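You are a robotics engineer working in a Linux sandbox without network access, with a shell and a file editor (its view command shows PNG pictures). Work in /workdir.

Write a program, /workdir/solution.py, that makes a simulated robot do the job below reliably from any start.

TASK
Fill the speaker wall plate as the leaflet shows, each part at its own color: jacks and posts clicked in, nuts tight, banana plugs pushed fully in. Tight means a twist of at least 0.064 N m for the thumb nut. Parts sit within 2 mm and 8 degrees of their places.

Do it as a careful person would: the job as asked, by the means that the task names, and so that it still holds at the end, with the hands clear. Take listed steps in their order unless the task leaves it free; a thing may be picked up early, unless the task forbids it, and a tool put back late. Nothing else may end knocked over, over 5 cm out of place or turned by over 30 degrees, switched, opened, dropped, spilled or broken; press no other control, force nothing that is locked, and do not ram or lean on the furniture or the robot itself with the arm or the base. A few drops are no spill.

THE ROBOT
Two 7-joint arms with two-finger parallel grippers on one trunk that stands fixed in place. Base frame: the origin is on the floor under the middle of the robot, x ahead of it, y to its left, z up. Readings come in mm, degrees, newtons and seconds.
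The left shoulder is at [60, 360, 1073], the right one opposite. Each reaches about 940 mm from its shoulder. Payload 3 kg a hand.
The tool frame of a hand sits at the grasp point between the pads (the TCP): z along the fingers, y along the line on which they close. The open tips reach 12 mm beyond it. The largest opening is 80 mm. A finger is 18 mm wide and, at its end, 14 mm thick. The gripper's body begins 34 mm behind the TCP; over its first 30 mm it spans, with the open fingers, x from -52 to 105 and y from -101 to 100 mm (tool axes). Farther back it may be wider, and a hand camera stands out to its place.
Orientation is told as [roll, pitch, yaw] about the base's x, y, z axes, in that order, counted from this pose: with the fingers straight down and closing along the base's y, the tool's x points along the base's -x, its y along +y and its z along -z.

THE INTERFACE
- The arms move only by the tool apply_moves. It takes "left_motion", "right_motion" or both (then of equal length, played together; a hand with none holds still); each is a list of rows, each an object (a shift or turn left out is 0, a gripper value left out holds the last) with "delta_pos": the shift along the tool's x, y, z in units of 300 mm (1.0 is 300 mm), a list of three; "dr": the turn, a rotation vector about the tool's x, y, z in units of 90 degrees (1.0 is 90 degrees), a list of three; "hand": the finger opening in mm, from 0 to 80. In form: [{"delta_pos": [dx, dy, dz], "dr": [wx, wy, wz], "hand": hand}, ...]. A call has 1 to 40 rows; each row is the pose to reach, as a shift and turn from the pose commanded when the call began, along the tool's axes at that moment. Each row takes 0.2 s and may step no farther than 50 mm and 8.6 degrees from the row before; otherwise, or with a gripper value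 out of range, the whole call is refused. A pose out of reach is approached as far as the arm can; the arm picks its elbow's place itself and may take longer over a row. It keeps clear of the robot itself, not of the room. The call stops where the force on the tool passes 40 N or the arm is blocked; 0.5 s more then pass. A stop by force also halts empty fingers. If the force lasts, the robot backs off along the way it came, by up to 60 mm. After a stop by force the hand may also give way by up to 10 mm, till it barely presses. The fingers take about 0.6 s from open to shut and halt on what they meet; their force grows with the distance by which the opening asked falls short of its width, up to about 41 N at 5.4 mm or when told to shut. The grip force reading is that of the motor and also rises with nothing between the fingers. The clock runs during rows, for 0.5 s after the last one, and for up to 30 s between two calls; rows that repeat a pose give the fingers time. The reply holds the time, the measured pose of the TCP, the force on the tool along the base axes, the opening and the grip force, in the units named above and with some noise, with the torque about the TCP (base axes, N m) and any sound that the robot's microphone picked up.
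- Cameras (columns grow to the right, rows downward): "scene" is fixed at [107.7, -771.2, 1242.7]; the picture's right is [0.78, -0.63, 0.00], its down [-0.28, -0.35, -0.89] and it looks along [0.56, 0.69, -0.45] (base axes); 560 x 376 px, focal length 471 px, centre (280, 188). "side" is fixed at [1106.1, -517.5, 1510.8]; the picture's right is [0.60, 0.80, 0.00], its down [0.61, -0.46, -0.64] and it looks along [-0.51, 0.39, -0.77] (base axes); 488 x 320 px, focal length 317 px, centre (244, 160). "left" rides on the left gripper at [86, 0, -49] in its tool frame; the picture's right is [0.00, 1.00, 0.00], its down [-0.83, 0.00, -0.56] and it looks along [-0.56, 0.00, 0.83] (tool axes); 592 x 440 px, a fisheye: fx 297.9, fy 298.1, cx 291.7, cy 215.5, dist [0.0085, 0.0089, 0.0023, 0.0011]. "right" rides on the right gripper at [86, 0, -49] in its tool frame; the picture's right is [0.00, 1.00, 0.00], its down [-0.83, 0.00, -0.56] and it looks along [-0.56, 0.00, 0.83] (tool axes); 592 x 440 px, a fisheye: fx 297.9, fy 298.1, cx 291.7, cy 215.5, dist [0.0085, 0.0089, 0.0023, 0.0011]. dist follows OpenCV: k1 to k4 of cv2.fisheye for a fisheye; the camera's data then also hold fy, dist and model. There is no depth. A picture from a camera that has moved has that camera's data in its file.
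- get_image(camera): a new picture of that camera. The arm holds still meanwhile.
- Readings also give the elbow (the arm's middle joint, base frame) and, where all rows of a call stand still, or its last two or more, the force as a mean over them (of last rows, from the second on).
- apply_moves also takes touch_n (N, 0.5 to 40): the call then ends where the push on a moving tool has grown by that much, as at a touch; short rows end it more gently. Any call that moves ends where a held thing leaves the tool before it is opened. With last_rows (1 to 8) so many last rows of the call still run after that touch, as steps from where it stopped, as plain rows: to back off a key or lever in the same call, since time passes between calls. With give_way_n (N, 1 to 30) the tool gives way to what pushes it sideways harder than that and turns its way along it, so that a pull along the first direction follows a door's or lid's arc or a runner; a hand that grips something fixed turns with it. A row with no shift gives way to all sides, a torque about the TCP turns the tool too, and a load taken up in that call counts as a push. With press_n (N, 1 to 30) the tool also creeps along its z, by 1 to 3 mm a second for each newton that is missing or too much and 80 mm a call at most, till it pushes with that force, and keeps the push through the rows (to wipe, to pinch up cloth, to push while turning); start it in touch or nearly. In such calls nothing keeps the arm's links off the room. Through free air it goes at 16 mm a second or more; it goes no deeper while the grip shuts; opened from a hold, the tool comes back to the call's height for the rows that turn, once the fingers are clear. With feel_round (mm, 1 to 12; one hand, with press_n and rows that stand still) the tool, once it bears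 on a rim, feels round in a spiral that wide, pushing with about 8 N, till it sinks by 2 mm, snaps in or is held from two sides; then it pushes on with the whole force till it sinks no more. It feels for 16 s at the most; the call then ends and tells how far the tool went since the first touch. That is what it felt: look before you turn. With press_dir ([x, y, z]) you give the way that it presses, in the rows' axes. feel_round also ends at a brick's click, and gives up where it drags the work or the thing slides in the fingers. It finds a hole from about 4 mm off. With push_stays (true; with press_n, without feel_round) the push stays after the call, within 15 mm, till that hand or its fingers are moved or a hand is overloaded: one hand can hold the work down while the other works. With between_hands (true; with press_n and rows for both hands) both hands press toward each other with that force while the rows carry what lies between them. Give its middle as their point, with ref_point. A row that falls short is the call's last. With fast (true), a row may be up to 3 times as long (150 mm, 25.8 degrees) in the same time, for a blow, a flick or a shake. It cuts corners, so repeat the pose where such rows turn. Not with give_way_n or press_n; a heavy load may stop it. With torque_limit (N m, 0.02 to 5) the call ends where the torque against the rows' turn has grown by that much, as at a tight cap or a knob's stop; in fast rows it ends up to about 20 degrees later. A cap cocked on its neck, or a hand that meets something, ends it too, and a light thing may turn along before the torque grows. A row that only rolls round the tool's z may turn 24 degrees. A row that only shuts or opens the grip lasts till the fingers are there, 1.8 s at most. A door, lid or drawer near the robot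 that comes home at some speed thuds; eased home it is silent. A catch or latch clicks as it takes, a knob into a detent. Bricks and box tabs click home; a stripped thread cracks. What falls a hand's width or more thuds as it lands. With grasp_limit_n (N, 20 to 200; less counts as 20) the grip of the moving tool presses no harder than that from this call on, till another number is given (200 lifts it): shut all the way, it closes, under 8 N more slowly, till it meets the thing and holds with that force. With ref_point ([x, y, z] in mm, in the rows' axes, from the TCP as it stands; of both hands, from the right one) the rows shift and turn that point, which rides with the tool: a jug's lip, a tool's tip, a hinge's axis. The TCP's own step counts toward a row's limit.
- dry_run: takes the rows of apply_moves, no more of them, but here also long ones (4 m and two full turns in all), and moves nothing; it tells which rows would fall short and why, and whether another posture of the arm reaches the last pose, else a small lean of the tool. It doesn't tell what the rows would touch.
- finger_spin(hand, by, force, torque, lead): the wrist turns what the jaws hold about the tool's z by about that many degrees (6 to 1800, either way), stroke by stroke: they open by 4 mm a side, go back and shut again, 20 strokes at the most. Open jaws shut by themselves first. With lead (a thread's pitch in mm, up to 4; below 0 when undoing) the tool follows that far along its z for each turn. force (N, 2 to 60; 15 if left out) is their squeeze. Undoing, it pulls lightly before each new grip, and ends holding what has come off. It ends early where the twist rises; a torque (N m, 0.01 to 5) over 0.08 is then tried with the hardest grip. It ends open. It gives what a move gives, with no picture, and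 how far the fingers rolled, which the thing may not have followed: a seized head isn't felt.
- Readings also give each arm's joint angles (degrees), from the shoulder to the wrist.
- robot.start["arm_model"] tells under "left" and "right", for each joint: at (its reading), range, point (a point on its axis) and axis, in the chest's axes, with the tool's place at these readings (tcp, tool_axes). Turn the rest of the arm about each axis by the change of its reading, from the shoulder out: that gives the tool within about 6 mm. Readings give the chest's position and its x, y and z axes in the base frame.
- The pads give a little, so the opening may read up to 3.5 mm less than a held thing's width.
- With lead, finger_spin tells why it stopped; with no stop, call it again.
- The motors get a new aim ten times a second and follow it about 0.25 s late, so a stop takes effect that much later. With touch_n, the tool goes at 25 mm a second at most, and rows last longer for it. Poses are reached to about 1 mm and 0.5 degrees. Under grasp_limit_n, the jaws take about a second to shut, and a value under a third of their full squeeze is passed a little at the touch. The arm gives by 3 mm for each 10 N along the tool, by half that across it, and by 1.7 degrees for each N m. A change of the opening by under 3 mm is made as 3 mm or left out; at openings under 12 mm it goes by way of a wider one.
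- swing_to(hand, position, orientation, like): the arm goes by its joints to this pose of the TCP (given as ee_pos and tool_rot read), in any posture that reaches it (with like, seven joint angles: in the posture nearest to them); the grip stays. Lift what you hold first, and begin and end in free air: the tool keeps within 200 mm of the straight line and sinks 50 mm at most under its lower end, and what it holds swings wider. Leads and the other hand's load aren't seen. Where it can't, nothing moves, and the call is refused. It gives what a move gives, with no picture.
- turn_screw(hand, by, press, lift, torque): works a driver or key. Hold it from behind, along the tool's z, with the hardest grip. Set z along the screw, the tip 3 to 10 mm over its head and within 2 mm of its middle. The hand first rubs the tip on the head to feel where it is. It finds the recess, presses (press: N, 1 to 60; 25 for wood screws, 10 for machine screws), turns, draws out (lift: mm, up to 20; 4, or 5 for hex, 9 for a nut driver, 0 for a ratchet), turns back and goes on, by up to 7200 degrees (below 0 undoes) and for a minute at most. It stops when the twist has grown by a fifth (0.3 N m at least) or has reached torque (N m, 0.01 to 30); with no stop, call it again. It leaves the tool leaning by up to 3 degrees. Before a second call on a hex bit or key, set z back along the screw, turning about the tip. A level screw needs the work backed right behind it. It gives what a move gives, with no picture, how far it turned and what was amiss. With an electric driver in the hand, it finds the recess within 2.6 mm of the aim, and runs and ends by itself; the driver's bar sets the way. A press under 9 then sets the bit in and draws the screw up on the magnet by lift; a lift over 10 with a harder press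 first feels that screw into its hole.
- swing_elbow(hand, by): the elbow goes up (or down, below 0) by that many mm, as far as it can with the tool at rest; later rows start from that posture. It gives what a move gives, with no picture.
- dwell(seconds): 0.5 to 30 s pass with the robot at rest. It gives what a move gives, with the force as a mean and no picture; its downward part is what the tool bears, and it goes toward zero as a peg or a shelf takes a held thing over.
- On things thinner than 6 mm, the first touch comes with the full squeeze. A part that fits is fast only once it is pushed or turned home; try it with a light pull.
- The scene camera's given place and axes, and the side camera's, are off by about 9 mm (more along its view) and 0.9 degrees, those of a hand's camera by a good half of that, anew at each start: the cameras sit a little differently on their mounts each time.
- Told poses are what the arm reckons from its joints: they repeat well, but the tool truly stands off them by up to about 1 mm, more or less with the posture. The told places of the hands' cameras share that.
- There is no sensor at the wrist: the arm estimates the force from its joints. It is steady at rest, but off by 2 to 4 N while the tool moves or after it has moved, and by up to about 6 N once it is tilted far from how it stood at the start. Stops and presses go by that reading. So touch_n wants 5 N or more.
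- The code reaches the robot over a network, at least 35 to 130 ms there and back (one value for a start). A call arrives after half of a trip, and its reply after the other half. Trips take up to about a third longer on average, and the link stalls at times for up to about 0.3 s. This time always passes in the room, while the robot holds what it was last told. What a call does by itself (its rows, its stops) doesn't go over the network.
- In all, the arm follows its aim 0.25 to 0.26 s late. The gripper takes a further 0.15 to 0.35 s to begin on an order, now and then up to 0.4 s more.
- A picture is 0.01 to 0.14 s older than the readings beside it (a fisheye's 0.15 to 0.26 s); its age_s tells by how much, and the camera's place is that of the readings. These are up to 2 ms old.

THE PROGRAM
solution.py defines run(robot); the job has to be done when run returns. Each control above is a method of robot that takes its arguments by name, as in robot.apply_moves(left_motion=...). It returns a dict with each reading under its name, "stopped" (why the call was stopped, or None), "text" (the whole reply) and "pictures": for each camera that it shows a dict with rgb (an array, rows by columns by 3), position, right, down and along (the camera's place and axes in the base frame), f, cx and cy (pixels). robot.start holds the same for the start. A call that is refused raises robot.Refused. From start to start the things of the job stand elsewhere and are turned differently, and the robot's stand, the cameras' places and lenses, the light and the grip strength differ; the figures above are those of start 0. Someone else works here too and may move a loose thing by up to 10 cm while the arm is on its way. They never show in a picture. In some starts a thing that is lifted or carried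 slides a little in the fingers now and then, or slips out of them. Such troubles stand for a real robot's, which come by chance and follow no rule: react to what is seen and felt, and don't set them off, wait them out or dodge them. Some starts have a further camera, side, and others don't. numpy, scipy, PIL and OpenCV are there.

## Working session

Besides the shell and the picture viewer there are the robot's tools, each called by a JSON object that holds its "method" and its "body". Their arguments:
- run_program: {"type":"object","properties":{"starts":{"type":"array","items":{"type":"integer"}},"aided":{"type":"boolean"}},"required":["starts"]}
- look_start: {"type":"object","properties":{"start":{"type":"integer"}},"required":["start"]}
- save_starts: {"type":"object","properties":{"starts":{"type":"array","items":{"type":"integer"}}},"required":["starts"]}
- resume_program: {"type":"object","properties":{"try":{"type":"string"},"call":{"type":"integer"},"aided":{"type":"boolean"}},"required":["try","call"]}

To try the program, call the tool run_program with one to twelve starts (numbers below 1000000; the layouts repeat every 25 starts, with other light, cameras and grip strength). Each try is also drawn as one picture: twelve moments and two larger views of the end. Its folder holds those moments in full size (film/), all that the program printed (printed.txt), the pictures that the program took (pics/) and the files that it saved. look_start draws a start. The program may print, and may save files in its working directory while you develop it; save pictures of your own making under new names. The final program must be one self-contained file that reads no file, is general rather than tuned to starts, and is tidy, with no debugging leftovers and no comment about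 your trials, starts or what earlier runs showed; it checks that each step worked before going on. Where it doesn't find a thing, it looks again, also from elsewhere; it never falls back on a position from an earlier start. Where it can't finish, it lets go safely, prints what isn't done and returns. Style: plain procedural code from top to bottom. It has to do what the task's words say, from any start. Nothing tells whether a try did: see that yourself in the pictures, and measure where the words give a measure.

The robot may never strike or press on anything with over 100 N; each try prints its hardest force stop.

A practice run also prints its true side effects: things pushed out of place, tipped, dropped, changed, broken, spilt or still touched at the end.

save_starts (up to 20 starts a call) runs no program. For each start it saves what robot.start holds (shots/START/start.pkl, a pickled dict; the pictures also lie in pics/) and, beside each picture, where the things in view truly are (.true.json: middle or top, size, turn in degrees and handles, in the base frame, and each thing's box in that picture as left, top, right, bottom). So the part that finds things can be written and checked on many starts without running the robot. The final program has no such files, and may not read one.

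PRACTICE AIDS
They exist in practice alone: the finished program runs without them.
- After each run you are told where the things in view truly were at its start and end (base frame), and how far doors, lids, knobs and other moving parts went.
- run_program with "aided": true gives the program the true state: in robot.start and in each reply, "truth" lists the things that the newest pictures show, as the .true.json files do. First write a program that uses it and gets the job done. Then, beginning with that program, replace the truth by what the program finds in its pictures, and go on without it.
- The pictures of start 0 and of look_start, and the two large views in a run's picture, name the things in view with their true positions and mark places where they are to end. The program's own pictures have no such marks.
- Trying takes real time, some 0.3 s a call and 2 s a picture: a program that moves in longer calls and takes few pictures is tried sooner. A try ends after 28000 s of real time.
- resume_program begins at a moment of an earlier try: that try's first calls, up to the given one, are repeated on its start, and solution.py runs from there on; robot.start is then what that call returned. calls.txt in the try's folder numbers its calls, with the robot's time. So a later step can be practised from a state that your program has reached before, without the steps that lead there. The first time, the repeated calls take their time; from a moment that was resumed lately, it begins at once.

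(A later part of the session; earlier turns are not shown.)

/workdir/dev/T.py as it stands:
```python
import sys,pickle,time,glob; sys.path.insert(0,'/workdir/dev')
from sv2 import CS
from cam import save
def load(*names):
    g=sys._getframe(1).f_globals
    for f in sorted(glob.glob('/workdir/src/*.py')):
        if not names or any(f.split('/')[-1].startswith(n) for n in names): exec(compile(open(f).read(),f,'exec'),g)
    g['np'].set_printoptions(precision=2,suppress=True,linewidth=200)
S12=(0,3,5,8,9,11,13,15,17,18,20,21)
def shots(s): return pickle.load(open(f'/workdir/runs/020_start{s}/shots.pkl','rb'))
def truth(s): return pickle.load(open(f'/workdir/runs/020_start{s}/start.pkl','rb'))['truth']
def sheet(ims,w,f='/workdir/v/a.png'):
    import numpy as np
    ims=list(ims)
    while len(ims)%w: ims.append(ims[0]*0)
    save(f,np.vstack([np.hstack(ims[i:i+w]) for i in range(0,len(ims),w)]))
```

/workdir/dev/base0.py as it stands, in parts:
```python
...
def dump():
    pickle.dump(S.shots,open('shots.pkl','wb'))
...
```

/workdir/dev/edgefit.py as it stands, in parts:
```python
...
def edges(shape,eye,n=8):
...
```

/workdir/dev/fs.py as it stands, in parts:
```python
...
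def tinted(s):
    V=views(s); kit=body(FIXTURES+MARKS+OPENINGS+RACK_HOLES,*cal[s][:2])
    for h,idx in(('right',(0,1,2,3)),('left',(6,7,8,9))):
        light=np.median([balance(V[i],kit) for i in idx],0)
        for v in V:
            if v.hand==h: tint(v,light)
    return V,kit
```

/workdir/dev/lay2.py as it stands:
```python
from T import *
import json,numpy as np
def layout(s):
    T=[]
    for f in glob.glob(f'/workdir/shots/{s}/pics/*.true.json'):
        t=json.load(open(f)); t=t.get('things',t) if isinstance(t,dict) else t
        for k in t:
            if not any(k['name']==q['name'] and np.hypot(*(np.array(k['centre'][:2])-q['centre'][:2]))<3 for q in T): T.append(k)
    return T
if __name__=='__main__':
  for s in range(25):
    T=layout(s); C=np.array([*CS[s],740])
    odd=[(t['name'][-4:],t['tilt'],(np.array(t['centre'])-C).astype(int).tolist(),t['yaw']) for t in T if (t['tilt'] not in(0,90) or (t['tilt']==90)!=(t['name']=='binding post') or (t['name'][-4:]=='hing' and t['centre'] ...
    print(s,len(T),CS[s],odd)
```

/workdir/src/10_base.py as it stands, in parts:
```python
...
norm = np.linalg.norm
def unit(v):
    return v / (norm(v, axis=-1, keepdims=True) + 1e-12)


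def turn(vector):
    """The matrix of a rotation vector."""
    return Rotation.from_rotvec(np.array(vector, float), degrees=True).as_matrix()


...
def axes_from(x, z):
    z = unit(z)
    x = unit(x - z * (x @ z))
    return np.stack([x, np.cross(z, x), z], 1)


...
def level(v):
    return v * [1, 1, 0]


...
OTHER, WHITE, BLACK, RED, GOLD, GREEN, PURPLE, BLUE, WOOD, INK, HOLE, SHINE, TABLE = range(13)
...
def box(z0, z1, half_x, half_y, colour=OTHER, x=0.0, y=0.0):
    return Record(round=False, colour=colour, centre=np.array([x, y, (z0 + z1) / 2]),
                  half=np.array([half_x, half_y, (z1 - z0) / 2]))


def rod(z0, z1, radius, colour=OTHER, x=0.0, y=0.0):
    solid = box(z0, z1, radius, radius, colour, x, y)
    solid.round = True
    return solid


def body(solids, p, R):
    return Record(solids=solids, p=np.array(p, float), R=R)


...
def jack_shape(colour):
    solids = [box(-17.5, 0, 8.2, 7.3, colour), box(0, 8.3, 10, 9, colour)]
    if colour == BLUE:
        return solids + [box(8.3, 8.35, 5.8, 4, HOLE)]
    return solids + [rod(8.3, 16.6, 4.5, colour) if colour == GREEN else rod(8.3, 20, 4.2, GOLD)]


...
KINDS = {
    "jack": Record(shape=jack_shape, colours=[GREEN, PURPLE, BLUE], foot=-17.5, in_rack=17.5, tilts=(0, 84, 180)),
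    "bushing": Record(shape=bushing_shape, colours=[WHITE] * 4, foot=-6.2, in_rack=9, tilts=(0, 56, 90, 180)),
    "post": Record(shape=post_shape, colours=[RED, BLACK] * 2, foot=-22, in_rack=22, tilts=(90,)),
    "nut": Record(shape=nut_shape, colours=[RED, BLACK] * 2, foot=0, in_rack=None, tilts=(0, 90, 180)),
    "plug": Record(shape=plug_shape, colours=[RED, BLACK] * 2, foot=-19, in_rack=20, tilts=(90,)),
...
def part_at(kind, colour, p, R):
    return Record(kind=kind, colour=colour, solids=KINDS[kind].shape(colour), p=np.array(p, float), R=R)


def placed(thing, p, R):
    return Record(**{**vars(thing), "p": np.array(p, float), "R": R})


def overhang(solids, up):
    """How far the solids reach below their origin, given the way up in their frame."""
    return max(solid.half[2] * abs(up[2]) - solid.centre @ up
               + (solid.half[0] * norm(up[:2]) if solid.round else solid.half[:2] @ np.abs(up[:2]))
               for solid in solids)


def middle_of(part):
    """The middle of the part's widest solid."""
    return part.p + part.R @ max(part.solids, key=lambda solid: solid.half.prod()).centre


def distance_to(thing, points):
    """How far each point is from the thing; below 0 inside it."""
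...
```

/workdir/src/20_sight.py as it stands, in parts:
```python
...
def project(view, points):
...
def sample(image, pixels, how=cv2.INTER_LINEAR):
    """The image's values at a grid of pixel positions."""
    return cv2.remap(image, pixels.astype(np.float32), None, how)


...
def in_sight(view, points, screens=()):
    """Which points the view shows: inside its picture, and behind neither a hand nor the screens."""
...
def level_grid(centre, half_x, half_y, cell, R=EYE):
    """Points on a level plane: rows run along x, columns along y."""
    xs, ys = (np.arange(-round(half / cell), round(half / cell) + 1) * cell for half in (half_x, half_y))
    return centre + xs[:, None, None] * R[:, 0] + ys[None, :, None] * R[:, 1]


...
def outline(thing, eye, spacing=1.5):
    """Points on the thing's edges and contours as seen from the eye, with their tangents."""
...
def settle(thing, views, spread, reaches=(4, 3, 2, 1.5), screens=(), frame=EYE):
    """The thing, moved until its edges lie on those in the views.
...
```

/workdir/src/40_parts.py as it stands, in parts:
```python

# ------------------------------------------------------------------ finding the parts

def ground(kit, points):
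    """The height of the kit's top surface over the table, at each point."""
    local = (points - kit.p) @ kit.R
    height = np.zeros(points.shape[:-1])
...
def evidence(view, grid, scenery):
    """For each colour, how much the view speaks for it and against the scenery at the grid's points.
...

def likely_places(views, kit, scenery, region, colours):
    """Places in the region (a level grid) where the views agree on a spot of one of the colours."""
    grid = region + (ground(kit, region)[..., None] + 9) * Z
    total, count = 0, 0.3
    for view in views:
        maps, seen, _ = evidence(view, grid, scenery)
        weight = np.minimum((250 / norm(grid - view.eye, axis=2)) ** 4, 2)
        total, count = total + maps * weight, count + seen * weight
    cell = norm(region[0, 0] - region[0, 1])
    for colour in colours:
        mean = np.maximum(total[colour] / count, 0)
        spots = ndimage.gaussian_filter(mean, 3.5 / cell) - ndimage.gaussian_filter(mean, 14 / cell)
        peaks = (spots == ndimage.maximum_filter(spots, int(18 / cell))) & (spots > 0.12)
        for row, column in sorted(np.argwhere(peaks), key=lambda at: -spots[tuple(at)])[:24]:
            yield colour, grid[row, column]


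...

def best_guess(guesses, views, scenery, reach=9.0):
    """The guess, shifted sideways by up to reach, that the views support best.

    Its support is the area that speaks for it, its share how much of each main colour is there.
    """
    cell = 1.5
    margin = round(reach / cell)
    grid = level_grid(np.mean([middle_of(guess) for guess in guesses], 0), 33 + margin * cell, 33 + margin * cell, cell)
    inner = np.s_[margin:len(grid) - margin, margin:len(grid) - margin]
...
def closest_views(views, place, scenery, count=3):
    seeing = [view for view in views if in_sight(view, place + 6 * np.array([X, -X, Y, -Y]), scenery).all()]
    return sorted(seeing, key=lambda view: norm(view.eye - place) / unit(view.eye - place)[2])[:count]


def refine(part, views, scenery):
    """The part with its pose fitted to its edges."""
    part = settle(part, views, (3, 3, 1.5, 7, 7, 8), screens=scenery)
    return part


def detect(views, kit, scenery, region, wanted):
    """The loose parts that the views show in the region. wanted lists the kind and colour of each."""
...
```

View /workdir/v/a.png

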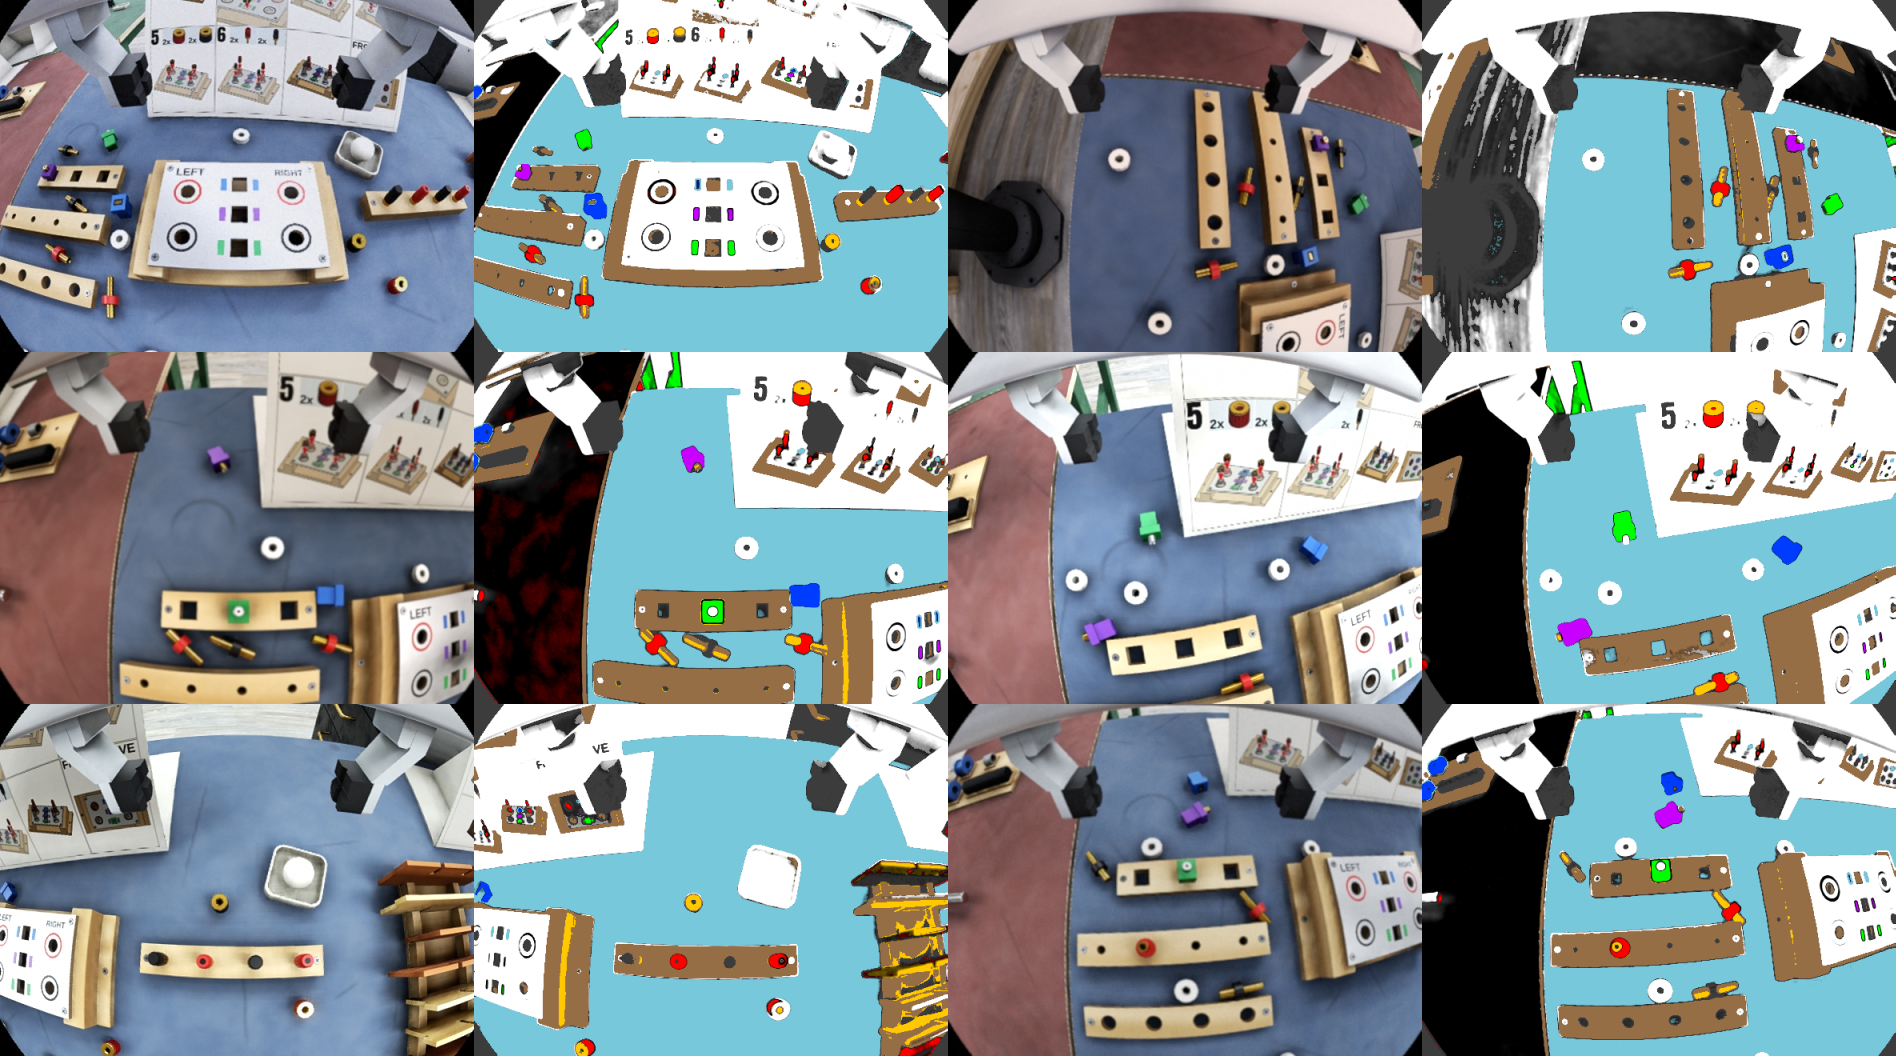

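```bash
cd /workdir; python3 - <<'E'
s=open('src/10_base.py').read()
s=s.replace("rod(8.3, 16.6, 4.5, colour) if","rod(8.3, 16.6, 4.3, WHITE) if")
open('src/10_base.py','w').write(s)
s=open('src/40_parts.py').read()
s=s.replace('''def likely_places(views, kit, scenery, region, colours):
    """Places in the region (a level grid) where the views agree on a spot of one of the colours."""
''','''def table_map(views, grid, screens):
    """Where some view shows bare table at the grid's points, how white the rest is, and what is seen at all."""
    bare, white, count = 0, 0, 0
    for view in views:
        pixels = project(view, grid)
        seen = in_sight(view, grid, screens) & (unit(view.eye - grid)[..., 2] > 0.4)
        bare = np.maximum(bare, cv2.blur(sample(view.tints[TABLE], pixels) * seen, (2, 2)))
        white, count = white + sample(view.tints[WHITE], pixels) * seen, count + seen
    return bare > 0.6, white / np.maximum(count, 1), count > 0


def largest(mask):
    labels, count = ndimage.label(mask)
    return labels == 1 + np.bincount(labels.ravel(), minlength=2)[1:].argmax()


def find_leaflet(grid, bare, white, kit):
    """The leaflet as a slab that leans back from its foot, the long straight front of a white area."""
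    sheet = ~bare & (white > 0.5) & ((grid - kit.p) @ kit.R[:, 0] > 75)
    fronts = grid[1:][sheet[1:] & ndimage.binary_dilation(bare, iterations=1)[:-1] & ~sheet[:-1]]
    best = fronts[:0]
    for yaw in np.arange(-25, 25.1, 1.0) if len(fronts) else []:
        depth = fronts @ turn(yaw * Z) @ kit.R[:, 0]
        near = np.abs(depth - depth[:, None]) < 3.5
        row = fronts[near[near.sum(1).argmax()]]
        best = row if len(row) > len(best) else best
    if len(best) < 30:
        return []
    along = np.linalg.svd(best - best.mean(0))[2][0]
    along *= np.sign(along @ kit.R[:, 1])
    ends = np.sort((best - best.mean(0)) @ along)[[1, -2]]
    half = max(np.ptp(ends), 2 * LEAFLET_WIDTH - np.ptp(ends)) / 2 + 8
    R = axes_from(np.cross(along, Z), Z) @ turn(LEAFLET_LEAN * Y)
    return [body([box(-10, 285, 60, half, WHITE, 58)], best.mean(0) + along * ends.mean(), R)]


def surroundings(views, kit):
    """The table's extent in the kit's frame, and everything bulky that stands on it."""
    cell = 4
    grid = level_grid(kit.p + kit.R @ [60, -40, 0], 380, 520, cell, kit.R)
    bare, white, _ = table_map(views, grid, [kit])
    bulky = find_leaflet(grid, bare, white, kit)
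    bare, _, seen = table_map(views, grid, [kit, *bulky])
    top = (grid[largest(ndimage.binary_opening(bare, iterations=2))] - kit.p) @ kit.R
    low, high = np.percentile(top[:, :2], [0.1, 99.9], axis=0)
    local = ((grid - kit.p) @ kit.R)[..., :2]
    taken = seen & ~bare & ((local > low + cell) & (local < high - cell)).all(-1)
    labels, count = ndimage.label(ndimage.binary_opening(taken, np.ones((8, 8))))
    for label in range(1, count + 1):
        patch = ndimage.binary_dilation(labels == label, iterations=3, mask=taken)
        (x, y), sides, yaw = cv2.minAreaRect(local[patch].astype(np.float32))
        height = 45 if max(sides) < 120 else 150
        bulky.append(body([box(0, height, sides[0] / 2 + cell, sides[1] / 2 + cell)],
                          kit.p + kit.R @ [x, y, 0], kit.R @ turn(yaw * Z)))
    return (low, high), bulky


def likely_places(views, kit, scenery, region, colours):
    """Places in the region (a level grid) where the views agree on a spot of one of the colours."""
''')
s=s.replace('''# ------------------------------------------------------------------ finding the parts
''','''# ------------------------------------------------------------------ finding the parts

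LEAFLET_WIDTH, LEAFLET_LEAN = 405, 27

''')
open('src/40_parts.py','w').write(s)
E
cd dev; cat > t12.py <<'E'
from fs import *
from lay2 import layout
ALL=[(k,c) for k in KINDS for c in KINDS[k].colours]
TN={'binding post':'post','thumb nut':'nut','insulating bushing':'bushing','banana plug':'plug'}
MID={'post':.5,'nut':8.6,'bushing':.8,'plug':6.5}
ims=[]; out={}
for s in map(int,sys.argv[1].split(',')):
    V,kit=tinted(s); t0=time.time(); (lo,hi),bulky=surroundings(V,kit); t1=time.time()
    l2,h2=np.maximum(lo-8,[-260,-450]),np.minimum(hi+8,[280,400])
    region=level_grid(kit.p+kit.R@[*(l2+h2)/2,0],*(h2-l2)/2,2.5,kit.R)
    parts=detect(V,kit,[kit,*bulky],region,ALL); out[s]=(kit,(lo,hi),bulky,parts)
    msg=[]; errs=[]
    for t in layout(s):
        k=TN[t['name']]; c=np.array(t['centre']); cand=[p for p in parts if p.kind==k]
        p=min(cand,key=lambda p:norm(p.p-c),default=None); e=p.p+p.R[:,2]*MID[k]-c if p else np.ones(3)*99
        tilt=math.degrees(math.acos(p.R[2,2])) if p else 0
        if norm(e)>2 or abs(tilt-t['tilt'])>5: msg.append(f"{k}{(c-kit.p).astype(int)} e{e} tilt {tilt:.0f}/{t['tilt']}")
        else: errs.append(e)
    rest=[g for g in detect.guesses if all(distance_to(p,middle_of(g)[None])[0]>4 for p in parts)]
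    print(s,len(parts),'t %.1f %.1f'%(t1-t0,time.time()-t1),lo,hi,'n',len(detect.guesses),'minshare %.2f minmatch %.2f'%(min(p.share for p in parts),min(p.match for p in parts)),'false %.2f'%max([g.share for g in rest]+[-1]),'err',np.mean(errs,0),np.std(errs,0),msg)
    g=level_grid(kit.p+[40,-40,0],300,460,2); acc=[]
    im=np.zeros((*g.shape[:2],3)); w=np.zeros(g.shape[:2])+1e-9
    for v in V:
        k=in_sight(v,g)*(unit(v.eye-g)[...,2]/norm(v.eye-g,axis=2)*200)**8; im+=sample(v.rgb,project(v,g))*k[...,None]; w+=k
    im=(im/w[...,None]).astype(np.uint8)
    for b in bulky+parts:
        P,_=outline(b,b.p+[0,0,1e4],.5); P=P@b.R.T+b.p; q=((P-g[0,0])/2).round().astype(int); q=q[(q[:,0]>=0)&(q[:,0]<g.shape[0])&(q[:,1]>=0)&(q[:,1]<g.shape[1])]
        for a in q: cv2.circle(im,(int(a[1]),int(a[0])),0 if hasattr(b,'kind') else 1,(255,255,0) if hasattr(b,'kind') else (255,0,255),-1)
    ims.append(im[::-1,::-1])
sheet(ims,min(4,len(ims))); pickle.dump(out,open('det.pkl','wb'))
E
python3 t12.py 0,3,5,8,9,11,13,15,17,18,20,21
```

```text
0 17 t 0.5 20.9 [-232. -560.] [404. 364.] n 129 minshare 0.38 minmatch 0.40 false 0.57 err [-0.8  -0.36 -0.14] [0.51 0.5  0.85] ['plug[  24 -272   27] e[-1.75 45.76  0.76] tilt 1/0', 'bushing[-19 132   7] e[-1.   -0.18  0.68] tilt 8/0', 'plug[  24 -180   27] e[-1.67 -1.64 -0.53] tilt 2/0', 'bushing[-184  245    7] e[-1.05 -1.46  1.83] tilt 4/0', 'bushing[134  -1   7] e[-0.93 -0.51 -0.1 ] tilt 7/0', 'post[-46 220   9] e[-1.66 -0.71  1.49] tilt 90/90']
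3 16 t 0.5 22.4 [-232. -560.] [408. 364.] n 140 minshare 0.36 minmatch 0.38 false 0.57 err [ 0.55 -0.68  0.3 ] [0.54 0.31 0.71] ['bushing[-111   41    7] e[ 0.62 -0.65  0.12] tilt 5/0', 'plug[  23 -272   27] e[ 0.38 45.19  1.08] tilt 1/0', 'bushing[ 64 328   7] e[-0.24  0.67  2.11] tilt 64/0', 'bushing[-191  -32    7] e[ 0.63  0.35 -0.18] tilt 10/0', 'bushing[  36 -127    7] e[ 0.07 -0.65  1.08] tilt 8/0', 'post[-11 227  22] e[ 30.98  46.27 -15.1 ] tilt 89/0', 'post[-45 349   9] e[ 0.36 -1.24 -0.56] tilt 85/90', 'nut[  88 -341    8] e[ 0.7  -2.14  0.37] tilt 10/0', 'nut[-118  -60    8] e[1.23 0.25 1.67] tilt 1/0', 'post[ 18 272   9] e[ 0.98  1.27 -2.1 ] tilt 89/90', 'nut[-171 -241    8] e[ 1.39 -1.28  0.69] tilt 6/0']
5 19 t 0.5 21.2 [-232. -560.] [392. 364.] n 156 minshare 0.34 minmatch 0.17 false 0.60 err [ 0.65  0.19 -0.44] [0.27 0.5  0.66] ['bushing[-157  248    7] e[ 1.14  1.23 -0.91] tilt 6/0', 'plug[  23 -273   27] e[ 0.29 45.9  -0.39] tilt 0/0', 'bushing[105 325   7] e[1.3  0.71 0.76] tilt 6/0', 'bushing[99 -9  7] e[ 1.47  0.65 -0.02] tilt 9/0', 'nut[ -91 -420    8] e[ 0.49 -0.39  0.15] tilt 8/0']
8 19 t 0.5 23.6 [-232. -560.] [396. 364.] n 136 minshare 0.35 minmatch 0.11 false 0.70 err [-0.19 -0.35 -0.54] [0.65 0.41 0.88] ['bushing[133 133   7] e[0.08 0.33 0.39] tilt 6/0', 'plug[  24 -272   27] e[-0.62 45.47 -0.88] tilt 0/0', 'nut[ -43 -351    8] e[-0.89 -0.65  0.16] tilt 5/0', 'post[-74 139   9] e[ 0.14 -0.38 -2.48] tilt 90/90', 'nut[-161  -57    8] e[0.14 0.54 1.06] tilt 6/0']
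9 17 t 0.5 18.7 [-232. -560.] [392. 364.] n 119 minshare 0.34 minmatch 0.19 false 0.59 err [-0.12  0.08 -0.21] [0.35 0.45 0.58] ['plug[  24 -272   27] e[ -0.03 -45.65  -0.1 ] tilt 1/0', 'bushing[-130   98    7] e[ 0.54 -0.77  0.34] tilt 6/0', 'bushing[-114  303    7] e[  53.94 -141.87    1.92] tilt 10/0', 'bushing[ -80 -144    7] e[ 0.34  0.38 -0.5 ] tilt 5/0', 'post[-122  354    9] e[146.61 -64.9   -0.57] tilt 88/90']Traceback (most recent call last):
  File "/workdir/dev/t12.py", line 11, in <module>
    parts=detect(V,kit,[kit,*bulky],region,ALL); out[s]=(kit,(lo,hi),bulky,parts)
  File "/workdir/src/40_parts.py", line 190, in detect
    parts.append(refine(guess, closest_views(views, middle, scenery), scenery))
                 ~~~~~~^^^^^^^^^^^^^^^^^^^^^^^^^^^^^^^^^^^^^^^^^^^^^^^^^^^^^^^
  File "/workdir/src/40_parts.py", line 171, in refine
    part = settle(part, views, (3, 3, 1.5, 7, 7, 8), screens=scenery)
  File "/workdir/src/20_sight.py", line 224, in settle
    x = least_squares(softened, x, max_nfev=8).x
        ~~~~~~~~~~~~~^^^^^^^^^^^^^^^^^^^^^^^^^
    return func(*args, **kwargs)
    vector_fun = VectorFunction(
        fun_wrapped,
    ...<6 lines>...
        workers=workers
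    )
    self._update_fun()
    ~~~~~~~~~~~~~~~~^^
    self.f = self.fun_wrapped(xp_copy(self.x))
             ~~~~~~~~~~~~~~~~^^^^^^^^^^^^^^^^^
    return np.atleast_1d(self.fun(x))
                         ~~~~~~~~^^^
    return self.f(x, *self.args, **self.kwargs)
           ~~~~~~^^^^^^^^^^^^^^^^^^^^^^^^^^^^^^
  File "/workdir/src/20_sight.py", line 218, in softened
    e = errors(x) / (0.3 * reach)
        ~~~~~~^^^
  File "/workdir/src/20_sight.py", line 215, in errors
    return np.concatenate([edge_errors(view, p, R, found) for view, found in zip(views, edges)])
           ~~~~~~~~~~~~~~^^^^^^^^^^^^^^^^^^^^^^^^^^^^^^^^^^^^^^^^^^^^^^^^^^^^^^^^^^^^^^^^^^^^^^^
ValueError: need at least one array to concatenate
```

View /workdir/v/a.png

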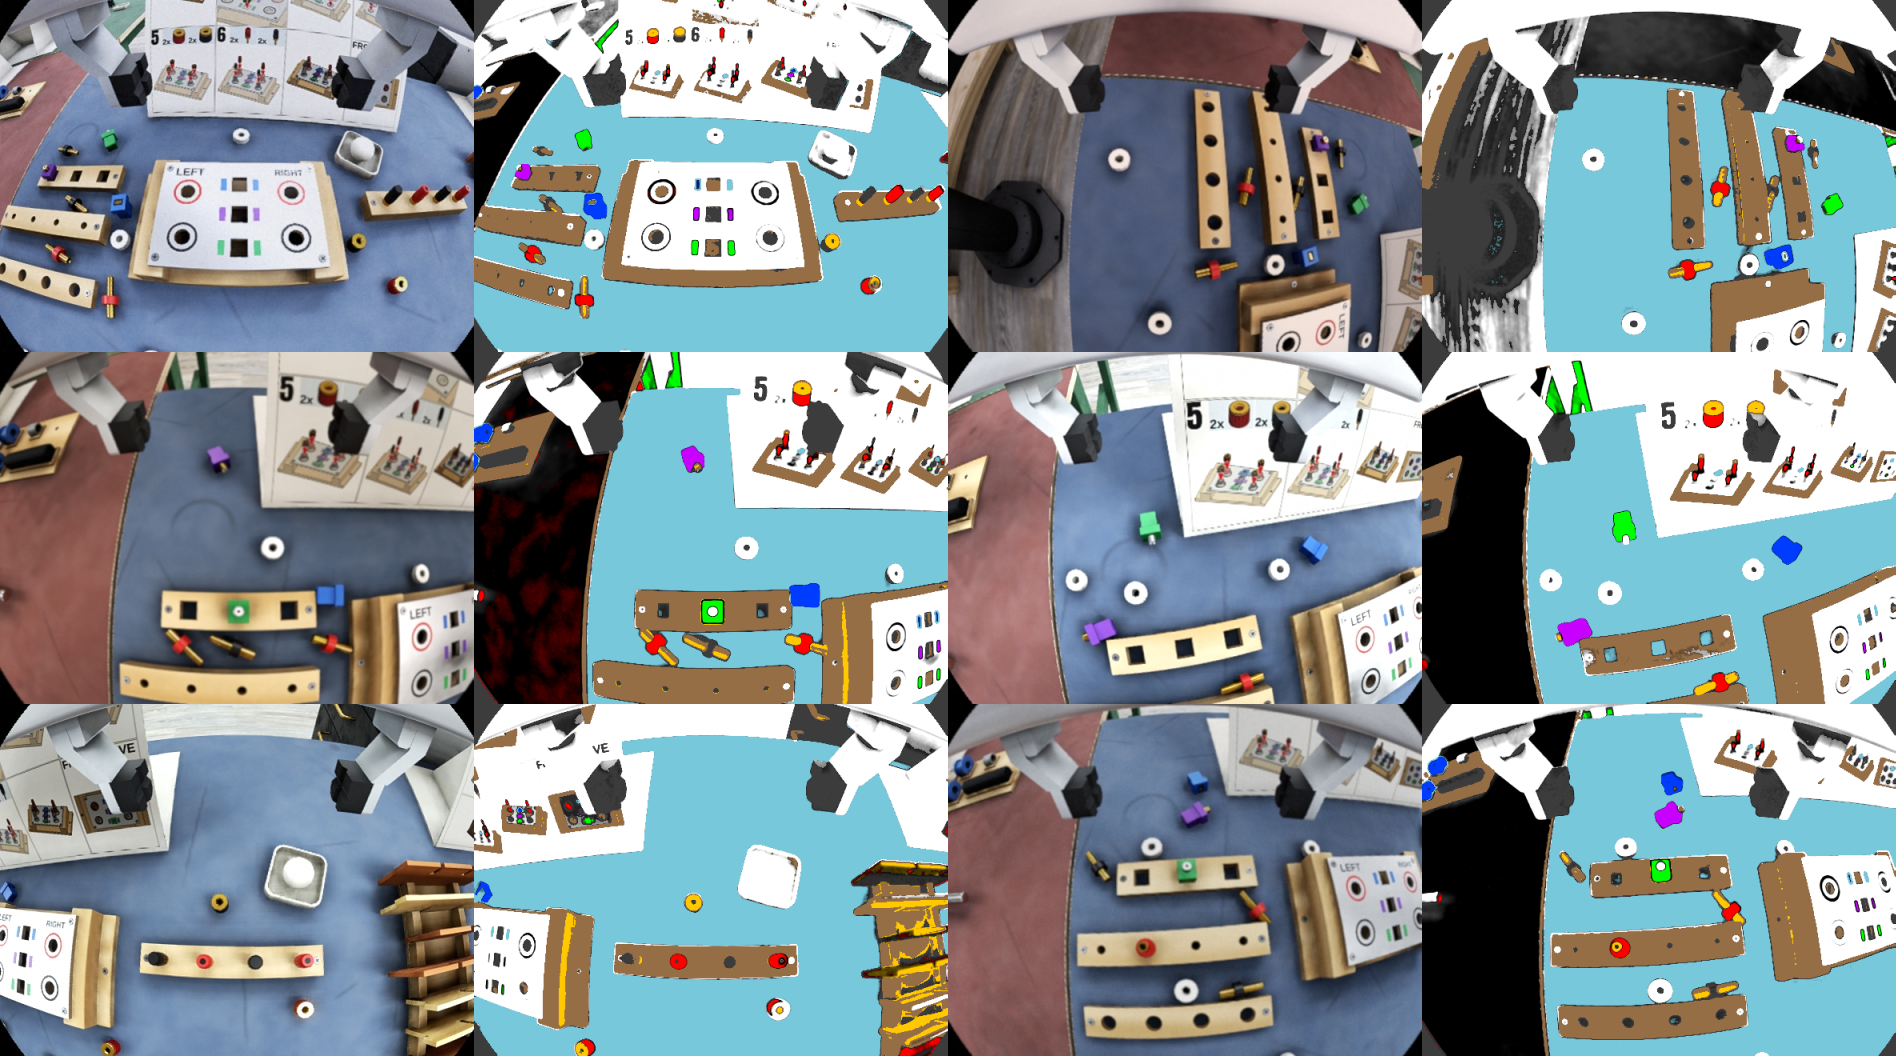

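```bash
cd /workdir; python3 - <<'E'
s=open('src/40_parts.py').read()
a=s.index("def likely_places"); b=s.index("def best_guess")
s=s[:a]+'''def likely_places(views, kit, scenery, region, colours):
    """Places in the region (a level grid) where the views agree on a spot of one of the colours."""
    grid = region + (ground(kit, region)[..., None] + 10) * Z
    total, count = 0, 0.1
    for view in views:
        maps, seen, _ = evidence(view, grid, scenery)
        weight = np.minimum((250 * unit(view.eye - grid)[..., 2] / norm(grid - view.eye, axis=2)) ** 4, 2)
        total, count = total + maps * weight, count + seen * weight
    cell = norm(region[0, 0] - region[0, 1])
    for colour in colours:
        mean = np.maximum(total[colour] / count, 0)
        wide = ndimage.gaussian_filter(mean, 16 / cell)
        spots = ndimage.gaussian_filter(mean, 3.5 / cell) - wide
        peaks = (spots == ndimage.maximum_filter(spots, int(24 / cell))) & (spots > 0.16) & (spots > 1.3 * wide)
        for row, column in sorted(np.argwhere(peaks), key=lambda at: -spots[tuple(at)])[:16]:
            yield colour, grid[row, column]


def resting_poses(kind, colour, place, kit):
    """The ways in which a part can rest with its middle at this place."""
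    poses = []
    for tilt in KINDS[kind].tilts:
        yaws = range(0, 360, 15) if tilt % 180 else range(0, 90, 15) if kind == "jack" else [0]
        for yaw in yaws:
            part = part_at(kind, colour, place, turn(yaw * Z) @ turn(tilt * Y))
            height = kit.p[2] + ground(kit, place) + overhang(part.solids, part.R[2])
            poses.append(placed(part, level(2 * place - middle_of(part)) + height * Z, part.R))
    return poses


def rack_places(kit, kind):
    return [kit.p + kit.R @ [*slot, KINDS[kind].in_rack] for slot in SLOTS.get(kind, [])]


def is_racked(kit, part):
    return part.R[2, 2] > 0.9 and any(norm(part.p - p) < 5 for p in rack_places(kit, part.kind))


'''+s[b:]
a=s.index("def refine")
s=s[:a]+'''def refine(part, views, kit, scenery):
    """The part with its pose fitted to its edges. Away from the kit it can only rest as it was guessed to."""
    if is_racked(kit, part):
        spread = (2, 2, 0.4, 1.5, 1.5, 3)
    elif distance_to(kit, middle_of(part)[None])[0] < (14 if abs(part.R[2, 2]) > 0.9 else 24):
        spread = (3, 3, 1, 6, 6, 8)
    else:
        spread = (3, 3, 0.3, *[2 if part.kind == "jack" and abs(part.R[2, 2]) < 0.9 else 0.5] * 2, 8)
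    return settle(part, views, spread, screens=scenery)


def detect(views, kit, scenery, region, wanted):
    """The loose parts that the views show in the region. wanted lists the kind and colour of each."""
    colours = {colour for _, colour in wanted} | ({SHINE} if any(kind == "nut" for kind, _ in wanted) else set())
    options = [([part_at(kind, colour, p, kit.R)], 1.5) for kind, colour in set(wanted)
               for p in rack_places(kit, kind) if norm(level(region - p), axis=2).min() < 5]
    options += [(resting_poses(kind, colour, place, kit), 9)
                for spot, place in likely_places(views, kit, scenery, region, colours)
                for kind, colour in set(wanted) if colour == spot or (kind, spot) == ("nut", SHINE)]
    guesses = []
    for poses, reach in options:
        near = closest_views(views, middle_of(poses[0]), scenery)
        if near:
            guesses.append((best_guess(poses, near, scenery, reach), near))
    parts, wanted = [], list(wanted)
    for guess, near in sorted(guesses, key=lambda pair: -pair[0].support * max(pair[0].share, 0)):
        if guess.share > 0.3 and (guess.kind, guess.colour) in wanted and all(
                distance_to(part, middle_of(guess)[None])[0] > 4 for part in parts):
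            wanted.remove((guess.kind, guess.colour))
            parts.append(refine(guess, near, kit, scenery))
    detect.guesses = guesses  #D
    return parts
'''
open('src/40_parts.py','w').write(s)
s=open('dev/t12.py').read()
s=s.replace("rest=[g for g in detect.guesses if","rest=[g for g,_ in detect.guesses if")
s=s.replace("out[s]=(kit,(lo,hi),bulky,parts)","out[s]=(kit,(lo,hi),bulky,parts,[g for g,_ in detect.guesses])")
s=s.replace("lo,hi,'n'","'n'")
open('dev/t12.py','w').write(s)
E
cd dev; python3 t12.py 0,3,5,8,9,11,13,15,17,18,20,21
```

```text
0 17 t 0.5 16.1 n 107 minshare 0.38 minmatch 0.41 false 0.57 err [-1.02 -0.37  0.01] [0.55 0.53 0.54] ['plug[  24 -272   27] e[-1.81 45.68  0.28] tilt 1/0', 'plug[  24 -180   27] e[-1.7  -1.52 -0.42] tilt 2/0']
3 17 t 0.6 21.0 n 120 minshare 0.33 minmatch 0.11 false 0.53 err [ 0.65 -0.49  0.04] [0.46 0.56 0.7 ] ['plug[  23 -272   27] e[ 0.69 45.02  0.35] tilt 1/0', 'bushing[ 64 328   7] e[-174.82 -287.54    0.01] tilt 0/0', 'bushing[-191  -32    7] e[ 1.69 -1.17  0.15] tilt 0/0', 'bushing[  36 -127    7] e[ 0.14 -0.65  0.95] tilt 8/0', 'post[-11 227  22] e[ 30.62  45.53 -14.41] tilt 89/0']
5 19 t 0.5 18.7 n 128 minshare 0.34 minmatch 0.17 false 0.60 err [ 0.72  0.3  -0.08] [0.4  0.39 0.37] ['plug[  23 -273   27] e[ 0.38 45.87 -0.33] tilt 0/0']
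8 19 t 0.5 17.5 n 119 minshare 0.32 minmatch 0.14 false 0.70 err [-0.19 -0.1  -0.29] [0.62 0.48 0.48] ['plug[  24 -272   27] e[-0.6  45.51 -0.67] tilt 0/0', 'post[-74 139   9] e[ 0.15 -0.39 -2.42] tilt 90/90']
9 18 t 0.5 16.6 n 114 minshare 0.34 minmatch 0.09 false 0.40 err [-0.04  0.26 -0.24] [0.45 0.47 0.52] ['plug[  24 -272   27] e[ -0.03 -45.66  -0.26] tilt 1/0', 'bushing[-114  303    7] e[  53.33 -141.22    0.8 ] tilt 16/0', 'post[-122  354    9] e[146.62 -64.9   -0.57] tilt 88/90']
11 17 t 0.5 16.7 n 118 minshare 0.35 minmatch 0.24 false 0.64 err [-0.14 -0.25  0.11] [0.47 0.49 0.34] ['bushing[-137  299    7] e[ 1.18 -4.03  3.44] tilt 90/0', 'bushing[ 82 339   7] e[5.33 4.3  3.44] tilt 90/0', 'post[-10 227  22] e[ 35.71 -24.   -12.27] tilt 90/0']
13 17 t 0.6 18.8 n 124 minshare 0.36 minmatch 0.32 false 0.62 err [-0.56  0.48  0.03] [0.68 0.46 0.49] ['plug[  24 -273   27] e[  0.21 -45.27  -0.47] tilt 0/0']
15 18 t 0.5 18.2 n 131 minshare 0.37 minmatch 0.06 false 0.49 err [ 0.3   0.46 -0.13] [0.59 0.71 0.44] ['bushing[ 17 160   7] e[ 1.07  0.2  -1.94] tilt 4/0', 'plug[  23 -273   27] e[ 0.12 45.46 -0.53] tilt 1/0', 'bushing[-167  280    7] e[ -18.86 -121.33   -0.8 ] tilt 0/0']
17 15 t 0.5 17.4 n 124 minshare 0.47 minmatch 0.15 false 0.64 err [ 0.08 -0.12 -0.21] [0.71 0.82 0.39] ['plug[  23 -272   27] e[ 0.44 45.29 -0.43] tilt 3/0', 'bushing[168 288   7] e[-1.24 -1.64 -0.07] tilt 1/0', 'plug[  23 -180   27] e[  0.44 -46.71  -0.43] tilt 3/0', 'bushing[-183   13    7] e[1.77 1.14 0.23] tilt 0/0', 'post[-11 227  22] e[ 34.79  71.47 -14.12] tilt 90/0', 'post[-11 319  22] e[ 34.79 -20.53 -14.12] tilt 90/0']
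18 18 t 0.5 17.8 n 125 minshare 0.31 minmatch 0.19 false 0.63 err [-0.38 -0.59  0.1 ] [0.64 0.64 0.29] ['plug[  24 -272   27] e[-0.2  45.88 -0.43] tilt 1/0', 'post[-10 227  22] e[-0.94 44.64  0.38] tilt 1/0', 'post[-43 346   9] e[-0.62 -1.75 -1.  ] tilt 88/90']
20 19 t 0.5 17.6 n 124 minshare 0.31 minmatch 0.23 false 0.65 err [ 0.16  0.53 -0.09] [0.56 0.48 0.38] ['plug[  24 -273   27] e[  0.   -45.92  -0.68] tilt 0/0', 'post[ 23 160   9] e[-0.29  2.21 -1.2 ] tilt 88/90']
21 18 t 0.5 17.9 n 126 minshare 0.37 minmatch 0.37 false 0.65 err [0.28 0.5  0.19] [0.62 0.38 0.5 ] ['plug[  23 -273   27] e[ -0.11 -45.66  -0.01] tilt 0/0', 'bushing[-179   90    7] e[ 3.2  -0.49  3.54] tilt 90/0', 'post[  9 139   9] e[-0.82  0.9  -1.92] tilt 89/90']
```

View /workdir/v/a.png

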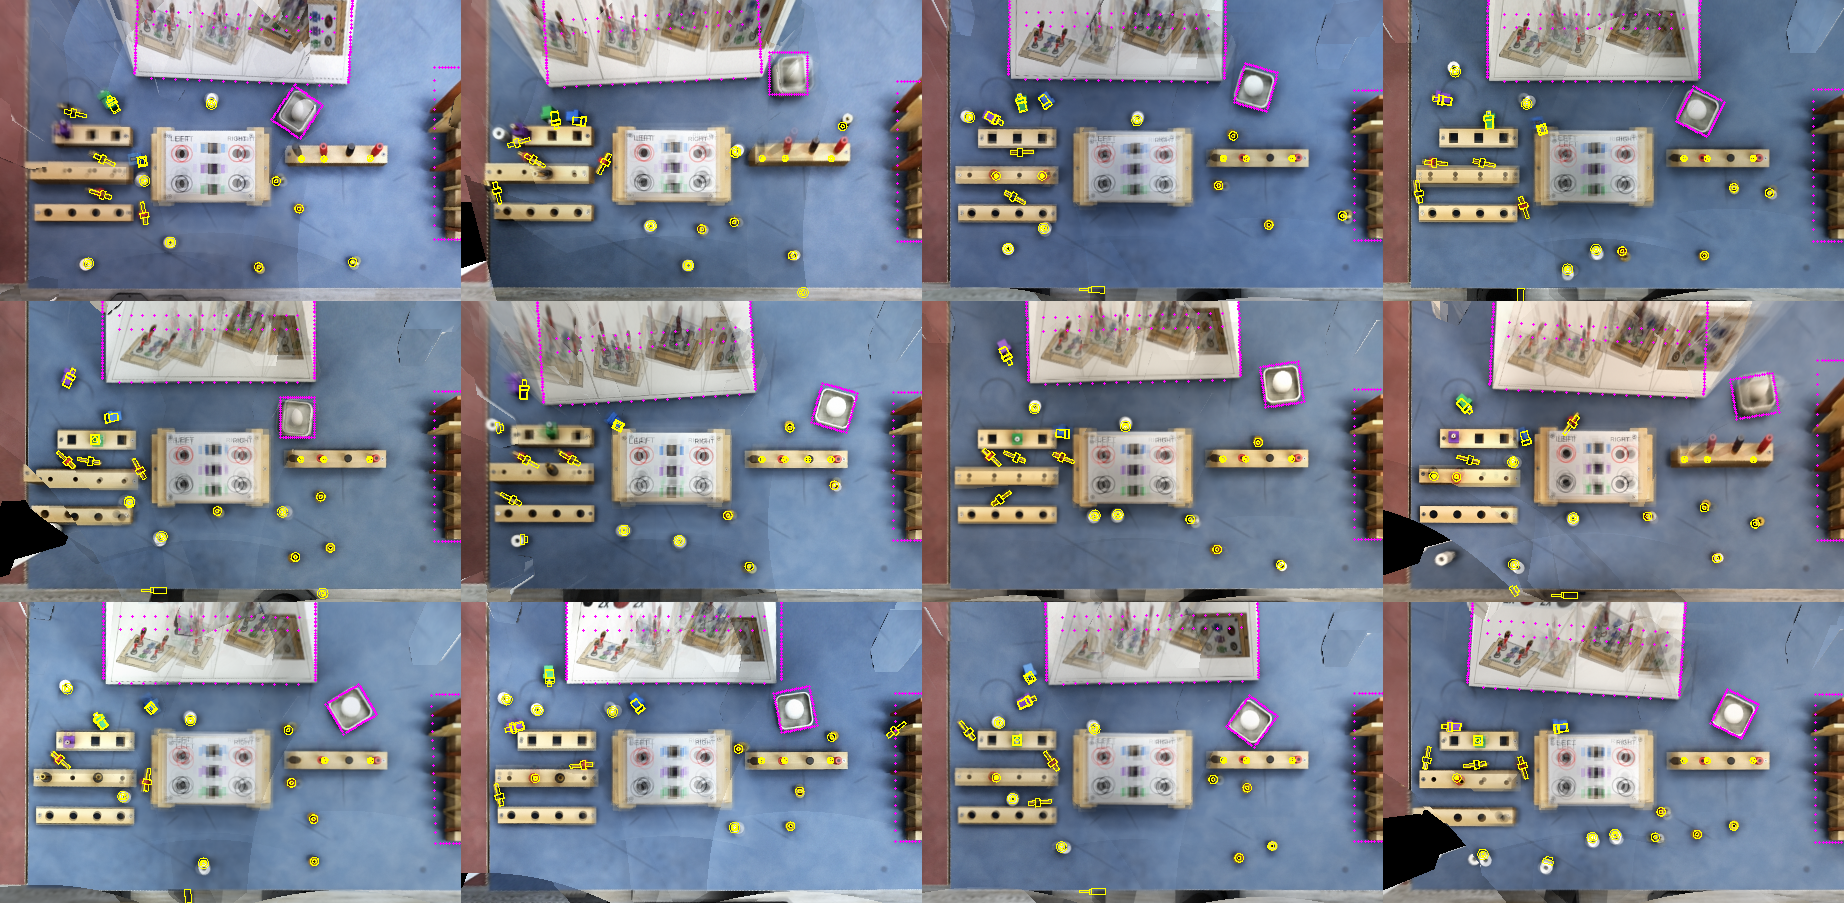

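```bash
cd /workdir/dev; cat > t13.py <<'E'
from fs import *
out=pickle.load(open('det.pkl','rb'))
for s in (5,13,17,18):
    kit,_,bulky,parts,G=out[s]
    print(s,'acc',' '.join(f"{NAMES[p.colour][:3]}{p.kind[:4]}:{p.support:.0f}/{p.share:.2f}/{p.match:.2f}" for p in parts))
    print('  rack',' '.join(f"{NAMES[p.colour][:3]}{p.kind[:4]}{(p.p-kit.p)[1]:.0f}:{p.support:.0f}/{p.share:.2f}" for p in G if is_racked(kit,p) and p.support>10))
    rest=sorted([g for g in G if all(distance_to(p,middle_of(g)[None])[0]>4 for p in parts) and g.share>.2],key=lambda g:-g.share)
    print('  rest',' '.join(f"{NAMES[p.colour][:3]}{p.kind[:4]}{(p.p-kit.p).astype(int)}:{p.support:.0f}/{p.share:.2f}" for p in rest[:8]))
E
python3 t13.py
```

```text
5 acc blujack:493/0.83/0.45 grejack:482/0.79/0.49 purjack:465/0.71/0.42 whibush:329/0.87/0.61 whibush:331/0.86/0.54 whibush:321/0.89/0.75 whibush:308/0.82/0.66 blapost:301/0.72/0.65 blapost:285/0.67/0.58 rednut:238/0.74/0.63 rednut:243/0.71/0.53 redplug:221/0.75/0.66 blanut:231/0.66/0.59 redpost:193/0.63/0.61 blanut:208/0.58/0.46 redplug:191/0.63/0.66 redpost:149/0.34/0.48 blaplug:136/0.35/0.17 blaplug:110/0.36/0.65
  rack blaplug-181:110/0.36 blaplug-273:73/0.26 redpost181:149/0.34 redpost273:193/0.63 redplug-227:221/0.75 redplug-319:191/0.63
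  rest whibush[-226  376   10]:206/0.60 whibush[-237 -247   10]:206/0.58 whibush[-244  -79    7]:194/0.55 whibush[-239   45   10]:197/0.53 blanut[-237  171    8]:101/0.31 blaplug[  23 -273   20]:73/0.26 blaplug[-241  188    6]:90/0.22
13 acc blujack:498/0.84/0.42 redpost:363/0.83/0.52 whibush:328/0.86/0.41 whibush:324/0.86/0.32 whibush:322/0.86/0.44 redpost:328/0.76/0.53 purjack:372/0.62/0.38 whibush:285/0.80/0.55 blapost:307/0.72/0.49 blapost:287/0.67/0.53 rednut:257/0.72/0.55 redplug:218/0.73/0.60 blanut:214/0.64/0.52 rednut:210/0.59/0.55 redplug:188/0.61/0.65 blanut:173/0.50/0.56 blaplug:112/0.36/0.53
  rack blaplug-181:112/0.36 blaplug-272:82/0.28 redplug-227:218/0.73 redplug-319:188/0.61
  rest whibush[-235  258   10]:237/0.62 whibush[-242   18    7]:206/0.58 whibush[-243  -92    7]:185/0.52 whibush[-243  314    7]:176/0.51 whibush[-234 -249   10]:173/0.45 blanut[-236   38    8]:128/0.36 blanut[-236  148    8]:128/0.35 whibush[-244  123    7]:107/0.30
17 acc grejack:440/0.73/0.52 whibush:333/0.87/0.48 whibush:327/0.87/0.67 redpost:350/0.82/0.60 whibush:325/0.86/0.74 redpost:333/0.80/0.49 whibush:280/0.74/0.42 blujack:320/0.53/0.25 blanut:229/0.65/0.41 rednut:207/0.60/0.35 rednut:205/0.60/0.46 redplug:172/0.66/0.50 blanut:197/0.56/0.46 blaplug:173/0.47/0.15 redplug:146/0.48/0.57
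  rack blaplug-181:65/0.21 blaplug-273:33/0.12 redplug-229:172/0.66 redplug-319:146/0.48 blapost319:51/0.17
  rest whibush[-238 -328   10]:244/0.64 whibush[-238  -95   10]:219/0.60 whibush[-237   21   10]:126/0.33 whibush[-245  153    8]:115/0.31 blanut[ -4 116   0]:88/0.26 blanut[-232  172    8]:81/0.25 blanut[  87 -450    8]:58/0.22 blaplug[  22 -181   20]:65/0.21
18 acc blujack:512/0.83/0.39 purjack:465/0.73/0.44 grejack:421/0.79/0.44 whibush:330/0.87/0.62 whibush:320/0.85/0.60 whibush:322/0.84/0.57 whibush:321/0.82/0.57 redpost:304/0.79/0.58 rednut:257/0.76/0.55 rednut:228/0.63/0.55 blapost:229/0.60/0.59 blanut:211/0.63/0.54 blanut:212/0.61/0.67 redpost:187/0.63/0.61 redplug:169/0.67/0.52 redplug:156/0.50/0.69 blapost:109/0.41/0.19 blaplug:96/0.31/0.46
  rack blaplug-179:96/0.31 blaplug-273:49/0.17 redpost273:187/0.63 redplug-227:169/0.67 redplug-317:156/0.50 blapost227:53/0.18
  rest whibush[-237 -342   10]:242/0.63 whibush[-236 -227   10]:239/0.63 whibush[-236 -319   10]:237/0.62 whibush[-234 -265   10]:236/0.61 whibush[-234 -212   10]:208/0.54 blanut[-256 -139    8]:111/0.31 blanut[-256 -181    8]:110/0.30 blanut[-236   81    8]:103/0.28
```

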